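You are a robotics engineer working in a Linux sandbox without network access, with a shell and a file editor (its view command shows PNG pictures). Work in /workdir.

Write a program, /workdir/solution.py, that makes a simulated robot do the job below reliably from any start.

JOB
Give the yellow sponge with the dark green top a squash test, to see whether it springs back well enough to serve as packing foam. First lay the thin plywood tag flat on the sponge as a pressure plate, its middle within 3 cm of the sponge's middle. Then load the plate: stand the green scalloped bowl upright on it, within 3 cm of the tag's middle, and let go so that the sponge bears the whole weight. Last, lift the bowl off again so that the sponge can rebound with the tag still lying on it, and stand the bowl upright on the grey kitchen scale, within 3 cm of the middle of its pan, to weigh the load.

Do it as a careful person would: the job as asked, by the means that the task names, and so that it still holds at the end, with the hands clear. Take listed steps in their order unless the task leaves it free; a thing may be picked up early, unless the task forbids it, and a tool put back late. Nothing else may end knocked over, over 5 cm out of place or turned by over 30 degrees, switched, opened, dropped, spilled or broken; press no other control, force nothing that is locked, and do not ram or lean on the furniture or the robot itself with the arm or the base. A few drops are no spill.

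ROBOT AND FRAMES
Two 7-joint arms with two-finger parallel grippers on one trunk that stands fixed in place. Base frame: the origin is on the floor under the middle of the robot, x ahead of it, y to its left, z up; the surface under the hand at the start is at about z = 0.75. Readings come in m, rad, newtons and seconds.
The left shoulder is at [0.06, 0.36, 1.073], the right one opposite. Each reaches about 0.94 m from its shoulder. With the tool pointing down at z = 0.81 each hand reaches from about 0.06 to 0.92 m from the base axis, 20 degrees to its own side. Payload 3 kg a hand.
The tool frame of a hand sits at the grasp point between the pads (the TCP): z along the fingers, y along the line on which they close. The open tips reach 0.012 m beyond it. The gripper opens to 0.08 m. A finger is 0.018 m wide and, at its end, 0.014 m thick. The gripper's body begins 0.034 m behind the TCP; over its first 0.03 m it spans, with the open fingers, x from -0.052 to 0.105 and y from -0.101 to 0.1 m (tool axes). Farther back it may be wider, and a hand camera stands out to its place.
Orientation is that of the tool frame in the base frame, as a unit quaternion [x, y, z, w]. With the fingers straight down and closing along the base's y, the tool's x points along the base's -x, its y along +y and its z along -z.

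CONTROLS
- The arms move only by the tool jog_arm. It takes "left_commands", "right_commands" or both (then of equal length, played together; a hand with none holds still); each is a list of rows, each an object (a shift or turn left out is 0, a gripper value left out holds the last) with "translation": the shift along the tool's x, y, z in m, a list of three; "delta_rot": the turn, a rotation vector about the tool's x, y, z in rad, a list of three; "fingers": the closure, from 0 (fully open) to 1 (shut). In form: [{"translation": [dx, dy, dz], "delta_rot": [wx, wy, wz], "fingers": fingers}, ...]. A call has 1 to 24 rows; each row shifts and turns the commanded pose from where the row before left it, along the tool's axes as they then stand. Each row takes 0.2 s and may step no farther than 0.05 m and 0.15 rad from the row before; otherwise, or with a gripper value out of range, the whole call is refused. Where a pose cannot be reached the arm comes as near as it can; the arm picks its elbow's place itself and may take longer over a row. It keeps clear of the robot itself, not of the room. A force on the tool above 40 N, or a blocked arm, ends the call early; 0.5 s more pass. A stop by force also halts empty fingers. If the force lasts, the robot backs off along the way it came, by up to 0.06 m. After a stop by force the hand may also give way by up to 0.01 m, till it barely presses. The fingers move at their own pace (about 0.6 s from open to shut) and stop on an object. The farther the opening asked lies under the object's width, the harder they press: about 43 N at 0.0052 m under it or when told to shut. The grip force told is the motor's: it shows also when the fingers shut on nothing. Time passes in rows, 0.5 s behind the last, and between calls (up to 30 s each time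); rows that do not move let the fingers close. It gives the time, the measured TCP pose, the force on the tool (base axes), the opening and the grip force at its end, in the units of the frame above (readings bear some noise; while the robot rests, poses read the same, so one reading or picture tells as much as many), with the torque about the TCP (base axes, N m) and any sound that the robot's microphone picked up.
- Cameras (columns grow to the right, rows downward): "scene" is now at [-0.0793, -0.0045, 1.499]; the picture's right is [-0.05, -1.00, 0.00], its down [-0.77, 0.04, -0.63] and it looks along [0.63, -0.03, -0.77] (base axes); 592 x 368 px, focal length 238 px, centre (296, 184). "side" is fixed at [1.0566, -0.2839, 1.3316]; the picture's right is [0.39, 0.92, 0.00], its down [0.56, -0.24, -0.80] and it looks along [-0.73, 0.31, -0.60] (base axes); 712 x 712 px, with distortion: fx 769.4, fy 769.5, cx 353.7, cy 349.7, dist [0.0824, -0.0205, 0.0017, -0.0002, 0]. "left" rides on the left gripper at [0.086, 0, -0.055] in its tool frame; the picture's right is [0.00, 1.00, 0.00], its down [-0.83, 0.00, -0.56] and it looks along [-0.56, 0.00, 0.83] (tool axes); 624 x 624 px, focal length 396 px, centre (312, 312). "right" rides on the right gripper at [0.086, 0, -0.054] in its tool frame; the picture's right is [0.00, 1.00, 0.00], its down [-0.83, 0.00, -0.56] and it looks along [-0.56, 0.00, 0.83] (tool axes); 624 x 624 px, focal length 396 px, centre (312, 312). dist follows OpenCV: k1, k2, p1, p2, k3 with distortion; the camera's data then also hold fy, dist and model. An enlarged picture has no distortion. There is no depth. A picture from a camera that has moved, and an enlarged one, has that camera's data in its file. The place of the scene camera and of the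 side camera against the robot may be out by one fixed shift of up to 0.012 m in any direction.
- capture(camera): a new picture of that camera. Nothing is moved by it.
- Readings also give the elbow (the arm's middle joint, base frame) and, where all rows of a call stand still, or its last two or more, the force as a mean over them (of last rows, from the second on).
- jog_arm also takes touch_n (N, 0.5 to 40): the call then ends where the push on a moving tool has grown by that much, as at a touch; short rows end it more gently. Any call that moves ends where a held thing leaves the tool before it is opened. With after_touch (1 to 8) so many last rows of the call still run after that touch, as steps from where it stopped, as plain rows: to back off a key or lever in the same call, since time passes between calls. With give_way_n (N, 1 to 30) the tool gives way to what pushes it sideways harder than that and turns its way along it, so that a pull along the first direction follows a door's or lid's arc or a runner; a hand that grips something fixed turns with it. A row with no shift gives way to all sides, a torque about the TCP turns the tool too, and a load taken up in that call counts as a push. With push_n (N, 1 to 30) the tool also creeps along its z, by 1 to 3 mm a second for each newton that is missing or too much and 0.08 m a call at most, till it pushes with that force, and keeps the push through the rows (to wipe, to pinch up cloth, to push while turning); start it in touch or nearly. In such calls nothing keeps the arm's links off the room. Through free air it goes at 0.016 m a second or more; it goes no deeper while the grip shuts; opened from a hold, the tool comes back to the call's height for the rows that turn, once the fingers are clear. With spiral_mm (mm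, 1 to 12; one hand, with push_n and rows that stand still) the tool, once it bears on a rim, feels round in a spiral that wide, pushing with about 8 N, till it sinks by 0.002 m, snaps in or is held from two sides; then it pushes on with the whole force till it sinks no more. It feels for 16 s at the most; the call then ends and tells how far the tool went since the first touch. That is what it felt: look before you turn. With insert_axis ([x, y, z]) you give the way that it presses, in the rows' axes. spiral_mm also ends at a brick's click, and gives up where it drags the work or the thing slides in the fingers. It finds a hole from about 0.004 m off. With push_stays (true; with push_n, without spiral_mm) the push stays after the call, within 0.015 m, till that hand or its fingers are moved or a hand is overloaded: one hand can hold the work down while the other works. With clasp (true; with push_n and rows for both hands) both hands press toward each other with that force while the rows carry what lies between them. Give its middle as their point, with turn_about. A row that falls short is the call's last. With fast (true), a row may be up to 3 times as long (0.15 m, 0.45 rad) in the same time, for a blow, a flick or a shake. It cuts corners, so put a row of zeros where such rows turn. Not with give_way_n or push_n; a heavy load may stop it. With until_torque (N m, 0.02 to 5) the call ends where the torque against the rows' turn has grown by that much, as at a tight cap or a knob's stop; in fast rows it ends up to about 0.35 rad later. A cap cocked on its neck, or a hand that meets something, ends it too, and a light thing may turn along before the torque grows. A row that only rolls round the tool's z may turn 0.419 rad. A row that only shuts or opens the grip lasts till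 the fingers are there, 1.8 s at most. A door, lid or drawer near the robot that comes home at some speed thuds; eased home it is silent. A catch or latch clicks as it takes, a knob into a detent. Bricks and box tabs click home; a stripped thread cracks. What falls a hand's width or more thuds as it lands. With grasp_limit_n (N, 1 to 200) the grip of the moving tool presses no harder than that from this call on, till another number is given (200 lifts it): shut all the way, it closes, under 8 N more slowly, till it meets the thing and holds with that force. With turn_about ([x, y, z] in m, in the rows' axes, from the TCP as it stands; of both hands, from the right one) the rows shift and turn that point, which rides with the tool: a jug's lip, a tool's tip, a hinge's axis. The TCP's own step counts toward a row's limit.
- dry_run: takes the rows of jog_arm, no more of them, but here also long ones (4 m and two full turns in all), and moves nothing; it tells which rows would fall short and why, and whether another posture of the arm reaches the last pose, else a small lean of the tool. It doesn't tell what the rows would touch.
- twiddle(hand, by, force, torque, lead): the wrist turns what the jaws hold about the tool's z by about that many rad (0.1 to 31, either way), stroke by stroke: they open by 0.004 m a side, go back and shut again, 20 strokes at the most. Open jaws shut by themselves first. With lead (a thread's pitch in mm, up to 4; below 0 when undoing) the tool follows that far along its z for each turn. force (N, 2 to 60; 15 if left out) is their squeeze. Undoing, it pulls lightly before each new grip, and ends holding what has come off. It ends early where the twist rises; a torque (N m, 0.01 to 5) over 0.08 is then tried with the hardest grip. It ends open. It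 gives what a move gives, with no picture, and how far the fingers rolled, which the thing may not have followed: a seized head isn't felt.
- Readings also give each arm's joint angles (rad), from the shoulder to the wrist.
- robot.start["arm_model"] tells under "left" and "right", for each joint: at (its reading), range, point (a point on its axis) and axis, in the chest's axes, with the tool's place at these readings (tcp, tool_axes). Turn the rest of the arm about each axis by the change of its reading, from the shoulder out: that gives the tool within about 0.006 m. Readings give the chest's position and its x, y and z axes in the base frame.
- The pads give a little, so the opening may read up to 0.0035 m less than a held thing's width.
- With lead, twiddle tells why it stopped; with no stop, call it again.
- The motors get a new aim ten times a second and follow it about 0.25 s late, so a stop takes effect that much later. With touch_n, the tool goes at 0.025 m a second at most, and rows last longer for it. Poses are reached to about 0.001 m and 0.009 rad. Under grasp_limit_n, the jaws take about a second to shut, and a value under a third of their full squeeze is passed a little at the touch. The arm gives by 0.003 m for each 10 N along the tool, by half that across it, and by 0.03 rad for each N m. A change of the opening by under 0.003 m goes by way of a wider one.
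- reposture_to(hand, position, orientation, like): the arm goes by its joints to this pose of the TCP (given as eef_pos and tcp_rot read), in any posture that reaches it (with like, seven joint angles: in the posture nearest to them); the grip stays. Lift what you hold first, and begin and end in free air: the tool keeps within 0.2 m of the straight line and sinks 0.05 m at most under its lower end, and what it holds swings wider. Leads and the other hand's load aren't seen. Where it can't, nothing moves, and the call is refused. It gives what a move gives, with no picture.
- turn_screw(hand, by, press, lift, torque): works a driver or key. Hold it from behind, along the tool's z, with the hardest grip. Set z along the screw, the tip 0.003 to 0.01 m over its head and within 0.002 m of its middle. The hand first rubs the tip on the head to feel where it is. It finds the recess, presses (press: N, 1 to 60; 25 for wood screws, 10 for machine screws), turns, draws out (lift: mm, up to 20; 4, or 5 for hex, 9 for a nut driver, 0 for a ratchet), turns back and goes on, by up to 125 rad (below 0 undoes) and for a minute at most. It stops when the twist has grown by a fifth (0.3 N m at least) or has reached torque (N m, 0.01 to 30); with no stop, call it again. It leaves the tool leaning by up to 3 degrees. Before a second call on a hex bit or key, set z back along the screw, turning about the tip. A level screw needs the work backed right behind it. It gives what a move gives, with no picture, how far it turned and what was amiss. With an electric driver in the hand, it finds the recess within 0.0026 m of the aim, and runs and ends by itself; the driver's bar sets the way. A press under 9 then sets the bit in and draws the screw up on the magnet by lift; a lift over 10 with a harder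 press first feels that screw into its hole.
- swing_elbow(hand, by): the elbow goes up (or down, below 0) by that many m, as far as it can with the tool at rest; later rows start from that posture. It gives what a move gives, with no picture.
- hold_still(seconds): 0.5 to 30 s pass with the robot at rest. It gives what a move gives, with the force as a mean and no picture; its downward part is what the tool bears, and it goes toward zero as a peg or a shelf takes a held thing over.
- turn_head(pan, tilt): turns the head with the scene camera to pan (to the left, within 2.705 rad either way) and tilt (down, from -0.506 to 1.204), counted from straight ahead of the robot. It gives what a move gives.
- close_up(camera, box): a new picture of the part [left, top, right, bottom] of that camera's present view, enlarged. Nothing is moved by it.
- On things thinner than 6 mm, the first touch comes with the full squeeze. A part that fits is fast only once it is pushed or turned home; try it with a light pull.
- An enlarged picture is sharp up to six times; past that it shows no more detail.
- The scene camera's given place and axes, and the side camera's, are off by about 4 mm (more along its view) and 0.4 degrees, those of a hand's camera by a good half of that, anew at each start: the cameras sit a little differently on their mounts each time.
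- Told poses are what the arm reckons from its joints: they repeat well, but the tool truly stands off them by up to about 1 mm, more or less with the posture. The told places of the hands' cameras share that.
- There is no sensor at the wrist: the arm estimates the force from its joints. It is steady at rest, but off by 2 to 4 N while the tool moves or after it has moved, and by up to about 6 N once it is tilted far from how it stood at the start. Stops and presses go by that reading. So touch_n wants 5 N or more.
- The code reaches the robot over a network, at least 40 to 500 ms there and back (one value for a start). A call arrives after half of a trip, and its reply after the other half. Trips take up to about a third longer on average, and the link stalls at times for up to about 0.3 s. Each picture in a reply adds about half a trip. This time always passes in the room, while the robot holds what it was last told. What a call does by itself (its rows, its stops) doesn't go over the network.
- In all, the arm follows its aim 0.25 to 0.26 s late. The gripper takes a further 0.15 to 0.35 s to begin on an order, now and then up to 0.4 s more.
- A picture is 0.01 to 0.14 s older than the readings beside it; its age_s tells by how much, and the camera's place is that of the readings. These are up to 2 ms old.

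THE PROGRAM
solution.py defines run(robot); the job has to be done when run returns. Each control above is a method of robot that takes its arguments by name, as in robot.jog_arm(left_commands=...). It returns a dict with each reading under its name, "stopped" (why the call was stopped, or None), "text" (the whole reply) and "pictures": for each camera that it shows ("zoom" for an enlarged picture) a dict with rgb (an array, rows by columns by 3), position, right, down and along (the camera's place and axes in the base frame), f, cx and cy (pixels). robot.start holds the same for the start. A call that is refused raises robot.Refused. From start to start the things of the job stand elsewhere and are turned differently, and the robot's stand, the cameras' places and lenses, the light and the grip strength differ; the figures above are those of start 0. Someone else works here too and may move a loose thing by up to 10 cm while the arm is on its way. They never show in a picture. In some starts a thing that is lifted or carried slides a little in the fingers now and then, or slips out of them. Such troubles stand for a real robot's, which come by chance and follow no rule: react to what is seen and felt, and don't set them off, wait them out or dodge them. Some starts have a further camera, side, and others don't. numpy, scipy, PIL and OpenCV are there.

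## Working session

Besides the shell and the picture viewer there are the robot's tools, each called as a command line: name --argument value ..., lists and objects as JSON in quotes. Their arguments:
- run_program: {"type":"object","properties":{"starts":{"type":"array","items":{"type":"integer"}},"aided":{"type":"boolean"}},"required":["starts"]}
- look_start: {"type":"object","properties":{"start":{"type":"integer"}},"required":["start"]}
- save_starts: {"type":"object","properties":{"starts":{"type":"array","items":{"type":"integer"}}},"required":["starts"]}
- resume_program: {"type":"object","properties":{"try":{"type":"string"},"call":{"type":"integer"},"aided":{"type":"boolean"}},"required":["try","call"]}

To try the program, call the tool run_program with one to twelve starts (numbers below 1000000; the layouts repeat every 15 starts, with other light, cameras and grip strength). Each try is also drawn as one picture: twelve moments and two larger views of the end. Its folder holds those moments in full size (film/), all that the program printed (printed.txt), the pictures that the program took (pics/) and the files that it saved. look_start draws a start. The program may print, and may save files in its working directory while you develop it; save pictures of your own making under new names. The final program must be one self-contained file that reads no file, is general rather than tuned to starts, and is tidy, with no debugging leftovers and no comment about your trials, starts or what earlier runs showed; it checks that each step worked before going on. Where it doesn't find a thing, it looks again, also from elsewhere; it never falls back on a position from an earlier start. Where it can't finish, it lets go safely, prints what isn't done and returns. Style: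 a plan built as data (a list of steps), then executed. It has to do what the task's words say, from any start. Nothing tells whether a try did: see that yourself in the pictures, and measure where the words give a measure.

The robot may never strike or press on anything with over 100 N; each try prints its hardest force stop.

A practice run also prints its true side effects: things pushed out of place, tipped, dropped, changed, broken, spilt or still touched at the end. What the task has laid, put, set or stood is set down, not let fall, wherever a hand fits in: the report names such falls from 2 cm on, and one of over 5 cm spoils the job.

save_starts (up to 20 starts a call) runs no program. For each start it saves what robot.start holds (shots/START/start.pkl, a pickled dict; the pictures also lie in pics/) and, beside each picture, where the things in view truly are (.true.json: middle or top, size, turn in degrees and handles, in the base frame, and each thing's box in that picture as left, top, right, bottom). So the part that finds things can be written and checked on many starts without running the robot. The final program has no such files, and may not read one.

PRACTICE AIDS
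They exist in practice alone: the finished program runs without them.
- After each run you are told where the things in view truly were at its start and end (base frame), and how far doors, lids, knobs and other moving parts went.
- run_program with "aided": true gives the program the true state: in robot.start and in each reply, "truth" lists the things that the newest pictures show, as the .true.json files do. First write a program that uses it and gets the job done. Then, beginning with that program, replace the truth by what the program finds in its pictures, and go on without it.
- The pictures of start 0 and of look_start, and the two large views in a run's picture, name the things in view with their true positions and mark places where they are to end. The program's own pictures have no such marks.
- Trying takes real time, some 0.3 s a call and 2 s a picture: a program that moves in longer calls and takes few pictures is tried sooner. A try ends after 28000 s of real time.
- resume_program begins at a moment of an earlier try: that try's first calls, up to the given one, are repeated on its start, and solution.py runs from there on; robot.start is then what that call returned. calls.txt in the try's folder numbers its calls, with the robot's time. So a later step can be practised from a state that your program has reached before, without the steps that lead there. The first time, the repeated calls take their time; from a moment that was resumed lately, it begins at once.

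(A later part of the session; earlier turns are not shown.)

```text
truly, at the end (base frame, m): plywood gift tag middle [0.295, -0.231, 0.784], turned 86.0 degrees; sponge middle [0.298, -0.229, 0.766]; green scalloped bowl middle [0.57, -0.197, 0.793], turned 178.0 degrees; kitchen scale pan top [0.568, -0.2, 0.768], turned -90.0 degrees; glue remover spray trigger middle [0.293, -0.38, 0.93], turned to -0.0 degrees (shut 0.0, open 20.0); toggles drawer middle [0.339, -0.499, 0.884], slid to 0.0 (shut 0.0, open 0.11); steel hoops drawer middle [0.339, -0.606, 0.884], slid to 0.0 (shut 0.0, open 0.11); wood beads drawer middle [0.339, -0.499, 0.828], slid to 0.0 (shut 0.0, open 0.11); glue remover spray middle [0.32, -0.365, 0.862], turned 30.0 degrees; measuring jug middle [0.6, -0.44, 0.822], turned -70.0 degrees; jewellery box lid middle [0.355, 0.36, 0.806], turned to -0.0 degrees (shut 0.0, open 100.0); brass wire drawer middle [0.339, -0.606, 0.828], slid to 0.0 (shut 0.0, open 0.11); blue bead strand middle [0.531, 0.427, 0.76]; repairs drawer middle [0.339, -0.499, 0.772], slid to 0.0 (shut 0.0, open 0.11); walnut jewellery box middle [0.355, 0.36, 0.775], turned 90.0 degrees; ink pad middle [0.475, 0.545, 0.758], turned 90.0 degrees
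truly, parts that move: glue remover spray trigger turns from 0 (shut) to 20 (open) degrees: -0 at the start, -0 to -0 on the way, -0 at the end; toggles drawer slides from 0 (shut) to 110 (open) mm: 0 at the start, 0 to 0 on the way, 0 at the end; kitchen scale tare button slides from 0 (shut) to 2 (open) mm: -0 at the start, -0 to -0 on the way, -0 at the end; wood beads drawer slides from 0 (shut) to 110 (open) mm: 0 at the start, 0 to 0 on the way, 0 at the end; repairs drawer slides from 0 (shut) to 110 (open) mm: 0 at the start, 0 to 0 on the way, 0 at the end; jewellery box lid turns from 0 (shut) to 100 (open) degrees: -0 at the start, -0 to -0 on the way, -0 at the end; star charms drawer slides from 0 (shut) to 110 (open) mm: 0 at the start, 0 to 0 on the way, 0 at the end; tags drawer slides from 0 (shut) to 110 (open) mm: 0 at the start, 0 to 0 on the way, 0 at the end
done: find the four things
done: lay the tag on the sponge
done: stand the bowl on the tag
done: let the sponge bear the bowl
done: stand the bowl on the scale
done: see that the tag still lies on the sponge
done: take the hands clear

start 294: the program ran to its end; ended at 88 s after 65 calls; force stops 0; side effects: none; picture: runs/023_start294/film.png
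truly, at the start (base frame, m): plywood gift tag middle [0.347, 0.015, 0.751], turned 90.0 degrees; sponge middle [0.393, -0.148, 0.766]; green scalloped bowl middle [0.553, 0.218, 0.775], turned 4.0 degrees; kitchen scale pan top [0.618, -0.15, 0.768], turned -90.0 degrees; glue remover spray trigger middle [0.343, -0.33, 0.93], turned to -0.0 degrees (shut 0.0, open 20.0); toggles drawer middle [0.389, -0.449, 0.884], slid to 0.0 (shut 0.0, open 0.11); glue remover spray middle [0.37, -0.315, 0.862], turned 30.0 degrees; measuring jug middle [0.65, -0.39, 0.822], turned -70.0 degrees; wood beads drawer middle [0.389, -0.449, 0.828], slid to 0.0 (shut 0.0, open 0.11); kitchen scale tare button middle [0.514, -0.205, 0.769], slid to -0.0 (shut 0.0, open 0.002); beaded wire bangle middle [0.43, 0.24, 0.753], turned 90.0 degrees; pink bead strand middle [0.573, 0.332, 0.759]; jewellery box lid middle [0.405, 0.41, 0.806], turned to -0.0 degrees (shut 0.0, open 100.0); kitchen scale middle [0.6, -0.15, 0.759], turned -90.0 degrees; repairs drawer middle [0.389, -0.449, 0.772], slid to 0.0 (shut 0.0, open 0.11); walnut jewellery box middle [0.405, 0.41, 0.775], turned 90.0 degrees
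truly, at the end (base frame, m): plywood gift tag middle [0.392, -0.15, 0.784], turned 132.0 degrees; sponge middle [0.395, -0.146, 0.766]; green scalloped bowl middle [0.619, -0.149, 0.793], turned -26.0 degrees; kitchen scale pan top [0.618, -0.15, 0.768], turned -90.0 degrees; toggles drawer middle [0.389, -0.449, 0.884], slid to 0.0 (shut 0.0, open 0.11); glue remover spray trigger middle [0.343, -0.33, 0.93], turned to -0.0 degrees (shut 0.0, open 20.0); steel hoops drawer middle [0.389, -0.556, 0.884], slid to 0.0 (shut 0.0, open 0.11); wood beads drawer middle [0.389, -0.449, 0.828], slid to 0.0 (shut 0.0, open 0.11); jewellery box lid middle [0.405, 0.41, 0.806], turned to -0.0 degrees (shut 0.0, open 100.0); glue remover spray middle [0.37, -0.315, 0.862], turned 30.0 degrees; star charms drawer middle [0.389, -0.664, 0.884], slid to 0.0 (shut 0.0, open 0.11); findings chest middle [0.385, -0.61, 0.837], turned 90.0 degrees; repairs drawer middle [0.389, -0.449, 0.772], slid to 0.0 (shut 0.0, open 0.11); measuring jug middle [0.65, -0.39, 0.822], turned -70.0 degrees; walnut jewellery box middle [0.405, 0.41, 0.775], turned 90.0 degrees; blue bead strand middle [0.581, 0.477, 0.76]
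truly, parts that move: glue remover spray trigger turns from 0 (shut) to 20 (open) degrees: -0 at the start, -0 to -0 on the way, -0 at the end; toggles drawer slides from 0 (shut) to 110 (open) mm: 0 at the start, 0 to 0 on the way, 0 at the end; wood beads drawer slides from 0 (shut) to 110 (open) mm: 0 at the start, 0 to 0 on the way, 0 at the end; kitchen scale tare button slides from 0 (shut) to 2 (open) mm: -0 at the start, -0 to -0 on the way, -0 at the end; jewellery box lid turns from 0 (shut) to 100 (open) degrees: -0 at the start, -0 to -0 on the way, -0 at the end; repairs drawer slides from 0 (shut) to 110 (open) mm: 0 at the start, 0 to 0 on the way, 0 at the end; brass wire drawer slides from 0 (shut) to 110 (open) mm: 0 at the start, 0 to 0 on the way, 0 at the end; tags drawer slides from 0 (shut) to 110 (open) mm: 0 at the start, 0 to 0 on the way, 0 at the end
done: find the four things
done: lay the tag on the sponge
done: stand the bowl on the tag
done: let the sponge bear the bowl
done: stand the bowl on the scale
done: see that the tag still lies on the sponge
done: take the hands clear

start 355: the program ran to its end; ended at 100 s after 73 calls; force stops 0; side effects: none; picture: runs/023_start355/film.png
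truly, at the start (base frame, m): plywood gift tag middle [0.488, 0.076, 0.751], turned 90.0 degrees; sponge middle [0.466, -0.088, 0.766]; green scalloped bowl middle [0.665, 0.195, 0.775], turned 119.0 degrees; kitchen scale pan top [0.668, -0.1, 0.768], turned -90.0 degrees; glue remover spray trigger middle [0.394, -0.28, 0.93], turned to -0.0 degrees (shut 0.0, open 20.0); glue remover spray middle [0.42, -0.265, 0.862], turned 30.0 degrees; toggles drawer middle [0.439, -0.399, 0.884], slid to 0.0 (shut 0.0, open 0.11); measuring jug middle [0.7, -0.34, 0.822], turned -70.0 degrees; kitchen scale tare button middle [0.564, -0.155, 0.769], slid to -0.0 (shut 0.0, open 0.002); wood beads drawer middle [0.439, -0.399, 0.828], slid to 0.0 (shut 0.0, open 0.11); beaded wire bangle middle [0.48, 0.29, 0.753], turned 90.0 degrees; kitchen scale middle [0.65, -0.1, 0.759], turned -90.0 degrees; pink bead strand middle [0.623, 0.382, 0.759]; repairs drawer middle [0.439, -0.399, 0.772], slid to 0.0 (shut 0.0, open 0.11); jewellery box lid middle [0.455, 0.46, 0.806], turned to -0.0 degrees (shut 0.0, open 100.0); walnut jewellery box middle [0.455, 0.46, 0.775], turned 90.0 degrees
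truly, at the end (base frame, m): plywood gift tag middle [0.467, -0.088, 0.784], turned 22.0 degrees; sponge middle [0.466, -0.088, 0.766]; green scalloped bowl middle [0.67, -0.102, 0.793], turned 105.0 degrees; kitchen scale pan top [0.668, -0.1, 0.768], turned -90.0 degrees; toggles drawer middle [0.439, -0.399, 0.884], slid to 0.0 (shut 0.0, open 0.11); glue remover spray trigger middle [0.394, -0.28, 0.93], turned to -0.0 degrees (shut 0.0, open 20.0); wood beads drawer middle [0.439, -0.399, 0.828], slid to 0.0 (shut 0.0, open 0.11); findings chest middle [0.435, -0.56, 0.837], turned 90.0 degrees; jewellery box lid middle [0.455, 0.46, 0.806], turned to -0.0 degrees (shut 0.0, open 100.0); glue remover spray middle [0.42, -0.265, 0.862], turned 30.0 degrees; repairs drawer middle [0.439, -0.399, 0.772], slid to 0.0 (shut 0.0, open 0.11); walnut jewellery box middle [0.455, 0.46, 0.775], turned 90.0 degrees; tags drawer middle [0.439, -0.506, 0.772], slid to 0.0 (shut 0.0, open 0.11); beaded wire bangle middle [0.48, 0.29, 0.753], turned 90.0 degrees; measuring jug middle [0.7, -0.34, 0.822], turned -70.0 degrees; pink bead strand middle [0.623, 0.382, 0.759]
truly, parts that move: glue remover spray trigger turns from 0 (shut) to 20 (open) degrees: -0 at the start, -0 to -0 on the way, -0 at the end; toggles drawer slides from 0 (shut) to 110 (open) mm: 0 at the start, 0 to 0 on the way, 0 at the end; kitchen scale tare button slides from 0 (shut) to 2 (open) mm: -0 at the start, -0 to -0 on the way, -0 at the end; wood beads drawer slides from 0 (shut) to 110 (open) mm: 0 at the start, 0 to 0 on the way, 0 at the end; repairs drawer slides from 0 (shut) to 110 (open) mm: 0 at the start, 0 to 0 on the way, 0 at the end; jewellery box lid turns from 0 (shut) to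 100 (open) degrees: -0 at the start, -0 to -0 on the way, -0 at the end; tags drawer slides from 0 (shut) to 110 (open) mm: 0 at the start, 0 to 0 on the way, 0 at the end; brass wire drawer slides from 0 (shut) to 110 (open) mm: 0 at the start, 0 to 0 on the way, 0 at the end
done: find the four things
setback: the tag has moved
done: lay the tag on the sponge
done: stand the bowl on the tag
done: let the sponge bear the bowl
done: stand the bowl on the scale
done: see that the tag still lies on the sponge
done: take the hands clear

start 416: the program ran to its end; ended at 376 s after 437 calls; force stops 0; side effects: green bowl tipped; picture: runs/023_start416/film.png
truly, at the start (base frame, m): plywood gift tag middle [0.336, 0.13, 0.751], turned 90.0 degrees; sponge middle [0.381, -0.14, 0.766]; green scalloped bowl middle [0.573, 0.135, 0.775], turned -78.0 degrees; kitchen scale pan top [0.618, -0.15, 0.768], turned -90.0 degrees; kitchen scale tare button middle [0.514, -0.205, 0.769], slid to -0.0 (shut 0.0, open 0.002); glue remover spray trigger middle [0.344, -0.33, 0.93], turned to -0.0 degrees (shut 0.0, open 20.0); measuring jug middle [0.65, -0.39, 0.822], turned -70.0 degrees; glue remover spray middle [0.37, -0.315, 0.862], turned 30.0 degrees; kitchen scale middle [0.6, -0.15, 0.759], turned -90.0 degrees; toggles drawer middle [0.389, -0.449, 0.884], slid to 0.0 (shut 0.0, open 0.11); pink bead strand middle [0.573, 0.332, 0.759]; green bead strand middle [0.746, -0.182, 0.758]; wood beads drawer middle [0.389, -0.449, 0.828], slid to 0.0 (shut 0.0, open 0.11); green bead strand middle [0.757, -0.199, 0.756]; beaded wire bangle middle [0.43, 0.24, 0.753], turned 90.0 degrees; peach bead strand middle [0.756, -0.102, 0.759]
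truly, at the end (base frame, m): plywood gift tag middle [0.385, -0.142, 0.784], turned 12.0 degrees; sponge middle [0.381, -0.14, 0.766]; green scalloped bowl middle [0.517, -0.185, 0.798], turned -106.0 degrees; kitchen scale pan top [0.618, -0.15, 0.768], turned -90.0 degrees; toggles drawer middle [0.389, -0.449, 0.884], slid to 0.0 (shut 0.0, open 0.11); glue remover spray trigger middle [0.344, -0.33, 0.93], turned to -0.0 degrees (shut 0.0, open 20.0); steel hoops drawer middle [0.389, -0.556, 0.884], slid to 0.0 (shut 0.0, open 0.11); wood beads drawer middle [0.389, -0.449, 0.828], slid to 0.0 (shut 0.0, open 0.11); jewellery box lid middle [0.405, 0.41, 0.806], turned to -0.0 degrees (shut 0.0, open 100.0); glue remover spray middle [0.37, -0.315, 0.862], turned 30.0 degrees; star charms drawer middle [0.389, -0.664, 0.884], slid to 0.0 (shut 0.0, open 0.11); findings chest middle [0.385, -0.61, 0.837], turned 90.0 degrees; repairs drawer middle [0.389, -0.449, 0.772], slid to 0.0 (shut 0.0, open 0.11); measuring jug middle [0.65, -0.39, 0.822], turned -70.0 degrees; walnut jewellery box middle [0.405, 0.41, 0.775], turned 90.0 degrees; blue bead strand middle [0.581, 0.477, 0.76]
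truly, parts that move: kitchen scale tare button slides from 0 (shut) to 2 (open) mm: -0 at the start, -0 to -0 on the way, -0 at the end; glue remover spray trigger turns from 0 (shut) to 20 (open) degrees: -0 at the start, -0 to -0 on the way, -0 at the end; toggles drawer slides from 0 (shut) to 110 (open) mm: 0 at the start, 0 to 0 on the way, 0 at the end; wood beads drawer slides from 0 (shut) to 110 (open) mm: 0 at the start, 0 to 0 on the way, 0 at the end; jewellery box lid turns from 0 (shut) to 100 (open) degrees: -0 at the start, -0 to -0 on the way, -0 at the end; repairs drawer slides from 0 (shut) to 110 (open) mm: 0 at the start, 0 to 0 on the way, 0 at the end; brass wire drawer slides from 0 (shut) to 110 (open) mm: 0 at the start, 0 to 0 on the way, 0 at the end; tags drawer slides from 0 (shut) to 110 (open) mm: 0 at the start, 0 to 0 on the way, 0 at the end
done: find the four things
done: lay the tag on the sponge
done: stand the bowl on the tag
done: let the sponge bear the bowl
setback: the bowl slipped out of the fingers
setback: no arm reaches both the bowl and its place
setback: no arm reaches both the bowl and its place
setback: no arm reaches both the bowl and its place
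setback: no arm reaches both the bowl and its place
setback: no arm reaches both the bowl and its place
setback: no arm reaches both the bowl and its place
setback: no arm reaches both the bowl and its place
setback: no arm reaches both the bowl and its place
setback: no arm reaches both the bowl and its place
setback: no arm reaches both the bowl and its place
setback: no arm reaches both the bowl and its place
setback: no arm reaches both the bowl and its place
setback: no arm reaches both the bowl and its place
not done: stand the bowl on the scale; see that the tag still lies on the sponge

start 477: the program ran to its end; ended at 110 s after 76 calls; force stops 0; side effects: none; picture: runs/023_start477/film.png
truly, at the start (base frame, m): plywood gift tag middle [0.577, 0.077, 0.751], turned 90.0 degrees; sponge middle [0.406, -0.134, 0.766]; green scalloped bowl middle [0.595, 0.199, 0.775], turned -105.0 degrees; kitchen scale pan top [0.618, -0.15, 0.768], turned -90.0 degrees; glue remover spray trigger middle [0.344, -0.33, 0.93], turned to -0.0 degrees (shut 0.0, open 20.0); kitchen scale tare button middle [0.514, -0.205, 0.769], slid to -0.0 (shut 0.0, open 0.002); glue remover spray middle [0.37, -0.315, 0.862], turned 30.0 degrees; kitchen scale middle [0.6, -0.15, 0.759], turned -90.0 degrees; measuring jug middle [0.65, -0.39, 0.822], turned -70.0 degrees; pink bead strand middle [0.573, 0.332, 0.759]; beaded wire bangle middle [0.43, 0.24, 0.753], turned 90.0 degrees; green bead strand middle [0.746, -0.182, 0.758]; green bead strand middle [0.757, -0.199, 0.756]; peach bead strand middle [0.756, -0.102, 0.759]; repairs drawer middle [0.389, -0.449, 0.772], slid to 0.0 (shut 0.0, open 0.11); jewellery box lid middle [0.405, 0.41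, 0.806], turned to -0.0 degrees (shut 0.0, open 100.0)
truly, at the end (base frame, m): plywood gift tag middle [0.405, -0.132, 0.784], turned 60.0 degrees; sponge middle [0.406, -0.134, 0.766]; green scalloped bowl middle [0.617, -0.151, 0.793], turned -103.0 degrees; kitchen scale pan top [0.618, -0.15, 0.768], turned -90.0 degrees; toggles drawer middle [0.389, -0.449, 0.884], slid to 0.0 (shut 0.0, open 0.11); glue remover spray trigger middle [0.344, -0.33, 0.93], turned to -0.0 degrees (shut 0.0, open 20.0); steel hoops drawer middle [0.389, -0.556, 0.884], slid to 0.0 (shut 0.0, open 0.11); glue remover spray middle [0.37, -0.315, 0.862], turned 30.0 degrees; jewellery box lid middle [0.405, 0.41, 0.806], turned to -0.0 degrees (shut 0.0, open 100.0); star charms drawer middle [0.389, -0.664, 0.884], slid to 0.0 (shut 0.0, open 0.11); findings chest middle [0.385, -0.61, 0.837], turned 90.0 degrees; repairs drawer middle [0.389, -0.449, 0.772], slid to 0.0 (shut 0.0, open 0.11); measuring jug middle [0.65, -0.39, 0.822], turned -70.0 degrees; walnut jewellery box middle [0.405, 0.41, 0.775], turned 90.0 degrees; blue bead strand middle [0.581, 0.477, 0.76]; pink bead strand middle [0.573, 0.332, 0.759]
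truly, parts that move: glue remover spray trigger turns from 0 (shut) to 20 (open) degrees: -0 at the start, -0 to -0 on the way, -0 at the end; kitchen scale tare button slides from 0 (shut) to 2 (open) mm: -0 at the start, -0 to -0 on the way, -0 at the end; repairs drawer slides from 0 (shut) to 110 (open) mm: 0 at the start, 0 to 0 on the way, 0 at the end; jewellery box lid turns from 0 (shut) to 100 (open) degrees: -0 at the start, -0 to -0 on the way, -0 at the end; tweezer arm turns from 0 (shut) to 8 (open) degrees: -0 at the start, -0 to -0 on the way, -0 at the end; wood beads drawer slides from 0 (shut) to 110 (open) mm: 0 at the start, 0 to 0 on the way, 0 at the end; tags drawer slides from 0 (shut) to 110 (open) mm: 0 at the start, 0 to 0 on the way, 0 at the end; toggles drawer slides from 0 (shut) to 110 (open) mm: 0 at the start, 0 to 0 on the way, 0 at the end
done: find the four things
done: lay the tag on the sponge
done: stand the bowl on the tag
done: let the sponge bear the bowl
done: stand the bowl on the scale
done: see that the tag still lies on the sponge
done: take the hands clear

start 538: the program ran to its end; ended at 97 s after 79 calls; force stops 0; side effects: none; picture: runs/023_start538/film.png
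truly, at the start (base frame, m): plywood gift tag middle [0.486, 0.07, 0.751], turned 90.0 degrees; sponge middle [0.388, 0.009, 0.766]; green scalloped bowl middle [0.656, 0.207, 0.775], turned -139.0 degrees; kitchen scale pan top [0.668, -0.1, 0.768], turned -90.0 degrees; kitchen scale tare button middle [0.564, -0.155, 0.769], slid to -0.0 (shut 0.0, open 0.002); beaded wire bangle middle [0.48, 0.29, 0.753], turned 90.0 degrees; kitchen scale middle [0.65, -0.1, 0.759], turned -90.0 degrees; glue remover spray trigger middle [0.393, -0.28, 0.93], turned to -0.0 degrees (shut 0.0, open 20.0); glue remover spray middle [0.42, -0.265, 0.862], turned 30.0 degrees; jewellery box lid middle [0.455, 0.46, 0.806], turned to -0.0 degrees (shut 0.0, open 100.0); measuring jug middle [0.7, -0.34, 0.822], turned -70.0 degrees; pink bead strand middle [0.623, 0.382, 0.759]; walnut jewellery box middle [0.455, 0.46, 0.775], turned 90.0 degrees; green bead strand middle [0.796, -0.133, 0.758]; green bead strand middle [0.807, -0.149, 0.756]; peach bead strand middle [0.806, -0.052, 0.759]
truly, at the end (base frame, m): plywood gift tag middle [0.385, 0.011, 0.784], turned 124.0 degrees; sponge middle [0.388, 0.009, 0.766]; green scalloped bowl middle [0.667, -0.095, 0.793], turned -124.0 degrees; kitchen scale pan top [0.668, -0.1, 0.768], turned -90.0 degrees; glue remover spray trigger middle [0.393, -0.28, 0.93], turned to -0.0 degrees (shut 0.0, open 20.0); findings chest middle [0.435, -0.56, 0.837], turned 90.0 degrees; jewellery box lid middle [0.455, 0.46, 0.806], turned to -0.0 degrees (shut 0.0, open 100.0); glue remover spray middle [0.42, -0.265, 0.862], turned 30.0 degrees; walnut jewellery box middle [0.455, 0.46, 0.775], turned 90.0 degrees; beaded wire bangle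 middle [0.48, 0.29, 0.753], turned 90.0 degrees; measuring jug middle [0.7, -0.34, 0.822], turned -70.0 degrees; pink bead strand middle [0.623, 0.382, 0.759]; blue bead strand middle [0.631, 0.527, 0.76]; beaded wire bangle middle [0.65, -0.5, 0.753], turned 90.0 degrees; shallow gift box lid middle [0.43, 0.68, 0.782], turned 96.0 degrees; ash gem box middle [0.711, 0.46, 0.769], turned 91.0 degrees
truly, parts that move: kitchen scale tare button slides from 0 (shut) to 2 (open) mm: -0 at the start, -0 to -0 on the way, -0 at the end; glue remover spray trigger turns from 0 (shut) to 20 (open) degrees: -0 at the start, -0 to -0 on the way, -0 at the end; jewellery box lid turns from 0 (shut) to 100 (open) degrees: -0 at the start, -0 to -0 on the way, -0 at the end; wood beads drawer slides from 0 (shut) to 110 (open) mm: 0 at the start, 0 to 0 on the way, 0 at the end; repairs drawer slides from 0 (shut) to 110 (open) mm: 0 at the start, 0 to 0 on the way, 0 at the end
done: find the four things
done: lay the tag on the sponge
setback: the fingers didn't get hold of the bowl
done: stand the bowl on the tag
done: let the sponge bear the bowl
done: stand the bowl on the scale
done: see that the tag still lies on the sponge
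done: take the hands clear

start 599: the program ran to its end; ended at 137 s after 102 calls; force stops 0; side effects: none; picture: runs/023_start599/film.png
truly, at the start (base frame, m): plywood gift tag middle [0.33, 0.236, 0.751], turned 90.0 degrees; sponge middle [0.358, -0.113, 0.766]; green scalloped bowl middle [0.585, 0.178, 0.775], turned 62.0 degrees; kitchen scale pan top [0.618, -0.15, 0.768], turned -90.0 degrees; glue remover spray trigger middle [0.343, -0.33, 0.93], turned to -0.0 degrees (shut 0.0, open 20.0); kitchen scale tare button middle [0.514, -0.205, 0.769], slid to -0.0 (shut 0.0, open 0.002); glue remover spray middle [0.37, -0.315, 0.862], turned 30.0 degrees; kitchen scale middle [0.6, -0.15, 0.759], turned -90.0 degrees; pink bead strand middle [0.573, 0.332, 0.759]; measuring jug middle [0.65, -0.39, 0.822], turned -70.0 degrees; jewellery box lid middle [0.405, 0.41, 0.806], turned to -0.0 degrees (shut 0.0, open 100.0); toggles drawer middle [0.389, -0.449, 0.884], slid to 0.0 (shut 0.0, open 0.11); ash gem box middle [0.661, 0.41, 0.769], turned 91.0 degrees; beaded wire bangle middle [0.43, 0.24, 0.753], turned 90.0 degrees; blue bead strand middle [0.581, 0.477, 0.76]; green bead strand middle [0.746, -0.183, 0.758]
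truly, at the end (base frame, m): plywood gift tag middle [0.357, -0.114, 0.784], turned 130.0 degrees; sponge middle [0.358, -0.113, 0.766]; green scalloped bowl middle [0.618, -0.15, 0.793], turned 63.0 degrees; kitchen scale pan top [0.618, -0.15, 0.768], turned -90.0 degrees; glue remover spray trigger middle [0.343, -0.33, 0.93], turned to -0.0 degrees (shut 0.0, open 20.0); toggles drawer middle [0.389, -0.449, 0.884], slid to 0.0 (shut 0.0, open 0.11); steel hoops drawer middle [0.389, -0.556, 0.884], slid to 0.0 (shut 0.0, open 0.11); wood beads drawer middle [0.389, -0.449, 0.828], slid to 0.0 (shut 0.0, open 0.11); jewellery box lid middle [0.405, 0.41, 0.806], turned to -0.0 degrees (shut 0.0, open 100.0); glue remover spray middle [0.37, -0.315, 0.862], turned 30.0 degrees; star charms drawer middle [0.389, -0.664, 0.884], slid to 0.0 (shut 0.0, open 0.11); findings chest middle [0.385, -0.61, 0.837], turned 90.0 degrees; repairs drawer middle [0.389, -0.449, 0.772], slid to 0.0 (shut 0.0, open 0.11); measuring jug middle [0.65, -0.39, 0.822], turned -70.0 degrees; walnut jewellery box middle [0.405, 0.41, 0.775], turned 90.0 degrees; tags drawer middle [0.389, -0.556, 0.772], slid to 0.0 (shut 0.0, open 0.11)
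truly, parts that move: glue remover spray trigger turns from 0 (shut) to 20 (open) degrees: -0 at the start, -0 to -0 on the way, -0 at the end; kitchen scale tare button slides from 0 (shut) to 2 (open) mm: -0 at the start, -0 to -0 on the way, -0 at the end; jewellery box lid turns from 0 (shut) to 100 (open) degrees: -0 at the start, -0 to -0 on the way, -0 at the end; toggles drawer slides from 0 (shut) to 110 (open) mm: 0 at the start, 0 to 0 on the way, 0 at the end; wood beads drawer slides from 0 (shut) to 110 (open) mm: 0 at the start, 0 to 0 on the way, 0 at the end; repairs drawer slides from 0 (shut) to 110 (open) mm: 0 at the start, 0 to 0 on the way, 0 at the end; tags drawer slides from 0 (shut) to 110 (open) mm: 0 at the start, 0 to 0 on the way, 0 at the end; brass wire drawer slides from 0 (shut) to 110 (open) mm: 0 at the start, 0 to 0 on the way, 0 at the end
done: find the four things
done: lay the tag on the sponge
setback: the bowl has moved
setback: the bowl slipped out of the fingers
setback: stopped in row 3 (left hand): the held thing left the tool; the commanded pose is now the measured one
done: stand the bowl on the tag
done: let the sponge bear the bowl
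done: stand the bowl on the scale
done: see that the tag still lies on the sponge
done: take the hands clear

start 660: the program ran to its end; ended at 87 s after 66 calls; force stops 0; side effects: none; picture: runs/023_start660/film.png
truly, at the start (base frame, m): plywood gift tag middle [0.337, 0.135, 0.751], turned 90.0 degrees; sponge middle [0.413, -0.09, 0.766]; green scalloped bowl middle [0.571, 0.037, 0.775], turned 13.0 degrees; kitchen scale pan top [0.618, -0.15, 0.768], turned -90.0 degrees; kitchen scale tare button middle [0.514, -0.205, 0.769], slid to -0.0 (shut 0.0, open 0.002); measuring jug middle [0.65, -0.39, 0.822], turned -70.0 degrees; kitchen scale middle [0.6, -0.15, 0.759], turned -90.0 degrees; glue remover spray trigger middle [0.344, -0.33, 0.93], turned to -0.0 degrees (shut 0.0, open 20.0); glue remover spray middle [0.37, -0.315, 0.862], turned 30.0 degrees; pink bead strand middle [0.573, 0.332, 0.759]; green bead strand middle [0.746, -0.182, 0.758]; green bead strand middle [0.757, -0.199, 0.756]; rose pearl strand middle [0.814, 0.247, 0.759]; rose pearl strand middle [0.818, 0.242, 0.759]; white silk thread middle [0.819, 0.253, 0.76]; peach bead strand middle [0.756, -0.102, 0.759]
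truly, at the end (base frame, m): plywood gift tag middle [0.415, -0.09, 0.784], turned 59.0 degrees; sponge middle [0.413, -0.09, 0.766]; green scalloped bowl middle [0.622, -0.15, 0.793], turned 15.0 degrees; kitchen scale pan top [0.618, -0.15, 0.768], turned -90.0 degrees; glue remover spray trigger middle [0.344, -0.33, 0.93], turned to -0.0 degrees (shut 0.0, open 20.0); toggles drawer middle [0.389, -0.449, 0.884], slid to 0.0 (shut 0.0, open 0.11); steel hoops drawer middle [0.389, -0.556, 0.884], slid to 0.0 (shut 0.0, open 0.11); glue remover spray middle [0.37, -0.315, 0.862], turned 30.0 degrees; jewellery box lid middle [0.405, 0.41, 0.806], turned to -0.0 degrees (shut 0.0, open 100.0); star charms drawer middle [0.389, -0.664, 0.884], slid to 0.0 (shut 0.0, open 0.11); findings chest middle [0.385, -0.61, 0.837], turned 90.0 degrees; repairs drawer middle [0.389, -0.449, 0.772], slid to 0.0 (shut 0.0, open 0.11); measuring jug middle [0.65, -0.39, 0.822], turned -70.0 degrees; walnut jewellery box middle [0.405, 0.41, 0.775], turned 90.0 degrees; blue bead strand middle [0.581, 0.477, 0.76]; pink bead strand middle [0.573, 0.332, 0.759]
truly, parts that move: kitchen scale tare button slides from 0 (shut) to 2 (open) mm: -0 at the start, -0 to -0 on the way, -0 at the end; glue remover spray trigger turns from 0 (shut) to 20 (open) degrees: -0 at the start, -0 to -0 on the way, -0 at the end; jewellery box lid turns from 0 (shut) to 100 (open) degrees: -0 at the start, -0 to -0 on the way, -0 at the end; repairs drawer slides from 0 (shut) to 110 (open) mm: 0 at the start, 0 to 0 on the way, 0 at the end; wood beads drawer slides from 0 (shut) to 110 (open) mm: 0 at the start, 0 to 0 on the way, 0 at the end; toggles drawer slides from 0 (shut) to 110 (open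) mm: 0 at the start, 0 to 0 on the way, 0 at the end; brass wire drawer slides from 0 (shut) to 110 (open) mm: 0 at the start, 0 to 0 on the way, 0 at the end; steel hoops drawer slides from 0 (shut) to 110 (open) mm: 0 at the start, 0 to 0 on the way, 0 at the end
done: find the four things
done: lay the tag on the sponge
done: stand the bowl on the tag
done: let the sponge bear the bowl
done: stand the bowl on the scale
done: see that the tag still lies on the sponge
done: take the hands clear

start 721: the program ran to its end; ended at 115 s after 76 calls; force stops 0; side effects: none; picture: runs/023_start721/film.png
truly, at the start (base frame, m): plywood gift tag middle [0.525, 0.193, 0.751], turned 90.0 degrees; sponge middle [0.425, 0.135, 0.766]; green scalloped bowl middle [0.639, 0.225, 0.775], turned -177.0 degrees; kitchen scale pan top [0.568, -0.1, 0.768], turned -90.0 degrees; pink bead strand middle [0.523, 0.382, 0.759]; beaded wire bangle middle [0.38, 0.29, 0.753], turned 90.0 degrees; jewellery box lid middle [0.355, 0.46, 0.806], turned to -0.0 degrees (shut 0.0, open 100.0); green bead strand middle [0.696, -0.133, 0.758]; green bead strand middle [0.707, -0.149, 0.756]; peach bead strand middle [0.706, -0.052, 0.759]; tweezer arm middle [0.793, -0.041, 0.78], turned to -0.0 degrees (shut 0.0, open 8.0); peach bead strand middle [0.708, -0.042, 0.757]; peach bead strand middle [0.713, -0.035, 0.757]; long steel tweezers middle [0.8, -0.049, 0.78], turned -133.0 degrees; peach bead strand middle [0.722, -0.031, 0.757]; jelly heart bead middle [0.76, -0.05, 0.756], turned 132.0 degrees
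truly, at the end (base frame, m): plywood gift tag middle [0.425, 0.136, 0.784], turned 94.0 degrees; sponge middle [0.425, 0.135, 0.766]; green scalloped bowl middle [0.566, -0.099, 0.793], turned -168.0 degrees; kitchen scale pan top [0.568, -0.1, 0.768], turned -90.0 degrees; toggles drawer middle [0.339, -0.399, 0.884], slid to 0.0 (shut 0.0, open 0.11); steel hoops drawer middle [0.339, -0.506, 0.884], slid to 0.0 (shut 0.0, open 0.11); glue remover spray trigger middle [0.293, -0.28, 0.93], turned to -0.0 degrees (shut 0.0, open 20.0); star charms drawer middle [0.339, -0.614, 0.884], slid to 0.0 (shut 0.0, open 0.11); wood beads drawer middle [0.339, -0.399, 0.828], slid to 0.0 (shut 0.0, open 0.11); brass wire drawer middle [0.339, -0.506, 0.828], slid to 0.0 (shut 0.0, open 0.11); jewellery box lid middle [0.355, 0.46, 0.806], turned to -0.0 degrees (shut 0.0, open 100.0); findings chest middle [0.335, -0.56, 0.837], turned 90.0 degrees; measuring jug middle [0.6, -0.34, 0.822], turned -70.0 degrees; waxed cord drawer middle [0.339, -0.614, 0.828], slid to 0.0 (shut 0.0, open 0.11); glue remover spray middle [0.32, -0.265, 0.862], turned 30.0 degrees; walnut jewellery box middle [0.355, 0.46, 0.775], turned 90.0 degrees
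truly, parts that move: jewellery box lid turns from 0 (shut) to 100 (open) degrees: -0 at the start, -0 to -0 on the way, -0 at the end; tweezer arm turns from 0 (shut) to 8 (open) degrees: -0 at the start, -0 to -0 on the way, -0 at the end; glue remover spray trigger turns from 0 (shut) to 20 (open) degrees: -0 at the start, -0 to -0 on the way, -0 at the end; kitchen scale tare button slides from 0 (shut) to 2 (open) mm: -0 at the start, -0 to -0 on the way, -0 at the end; repairs drawer slides from 0 (shut) to 110 (open) mm: 0 at the start, 0 to 0 on the way, 0 at the end; toggles drawer slides from 0 (shut) to 110 (open) mm: 0 at the start, 0 to 0 on the way, 0 at the end; steel hoops drawer slides from 0 (shut) to 110 (open) mm: 0 at the start, 0 to 0 on the way, 0 at the end; star charms drawer slides from 0 (shut) to 110 (open) mm: 0 at the start, 0 to 0 on the way, 0 at the end
done: find the four things
done: lay the tag on the sponge
done: stand the bowl on the tag
done: let the sponge bear the bowl
done: stand the bowl on the scale
done: see that the tag still lies on the sponge
done: take the hands clear
```

```bash
cd /workdir && ls && ls runs | tail -20 && cmp core.py solution.py && wc -l solution.py
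```

```text
__pycache__
build.sh
core.py
cs.py
cs2.py
cs3.py
data.py
dev_solution.py
devlib.py
drop_solution.py
dropn.txt
drops.json
ev.py
lg.sh
mont.py
pics
rect_view.py
reg.py
rough.py
runs
shots
slides.py
solution.py
solution_v3.py.txt
src
src_v1
src_v2
src_v3
start0
summ.py
t3.py
t4.py
t5.py
t6.py
tl.py
tv.py
v
v1.py
v2.py
vl.py
vz.py
wrap.py
020_start7045
020_start8046
020_start9047
021_start28
021_start3041
021_start8046
022_start25
022_start37
023_start111
023_start172
023_start233
023_start294
023_start355
023_start416
023_start477
023_start50
023_start538
023_start599
023_start660
023_start721
1199 solution.py
```

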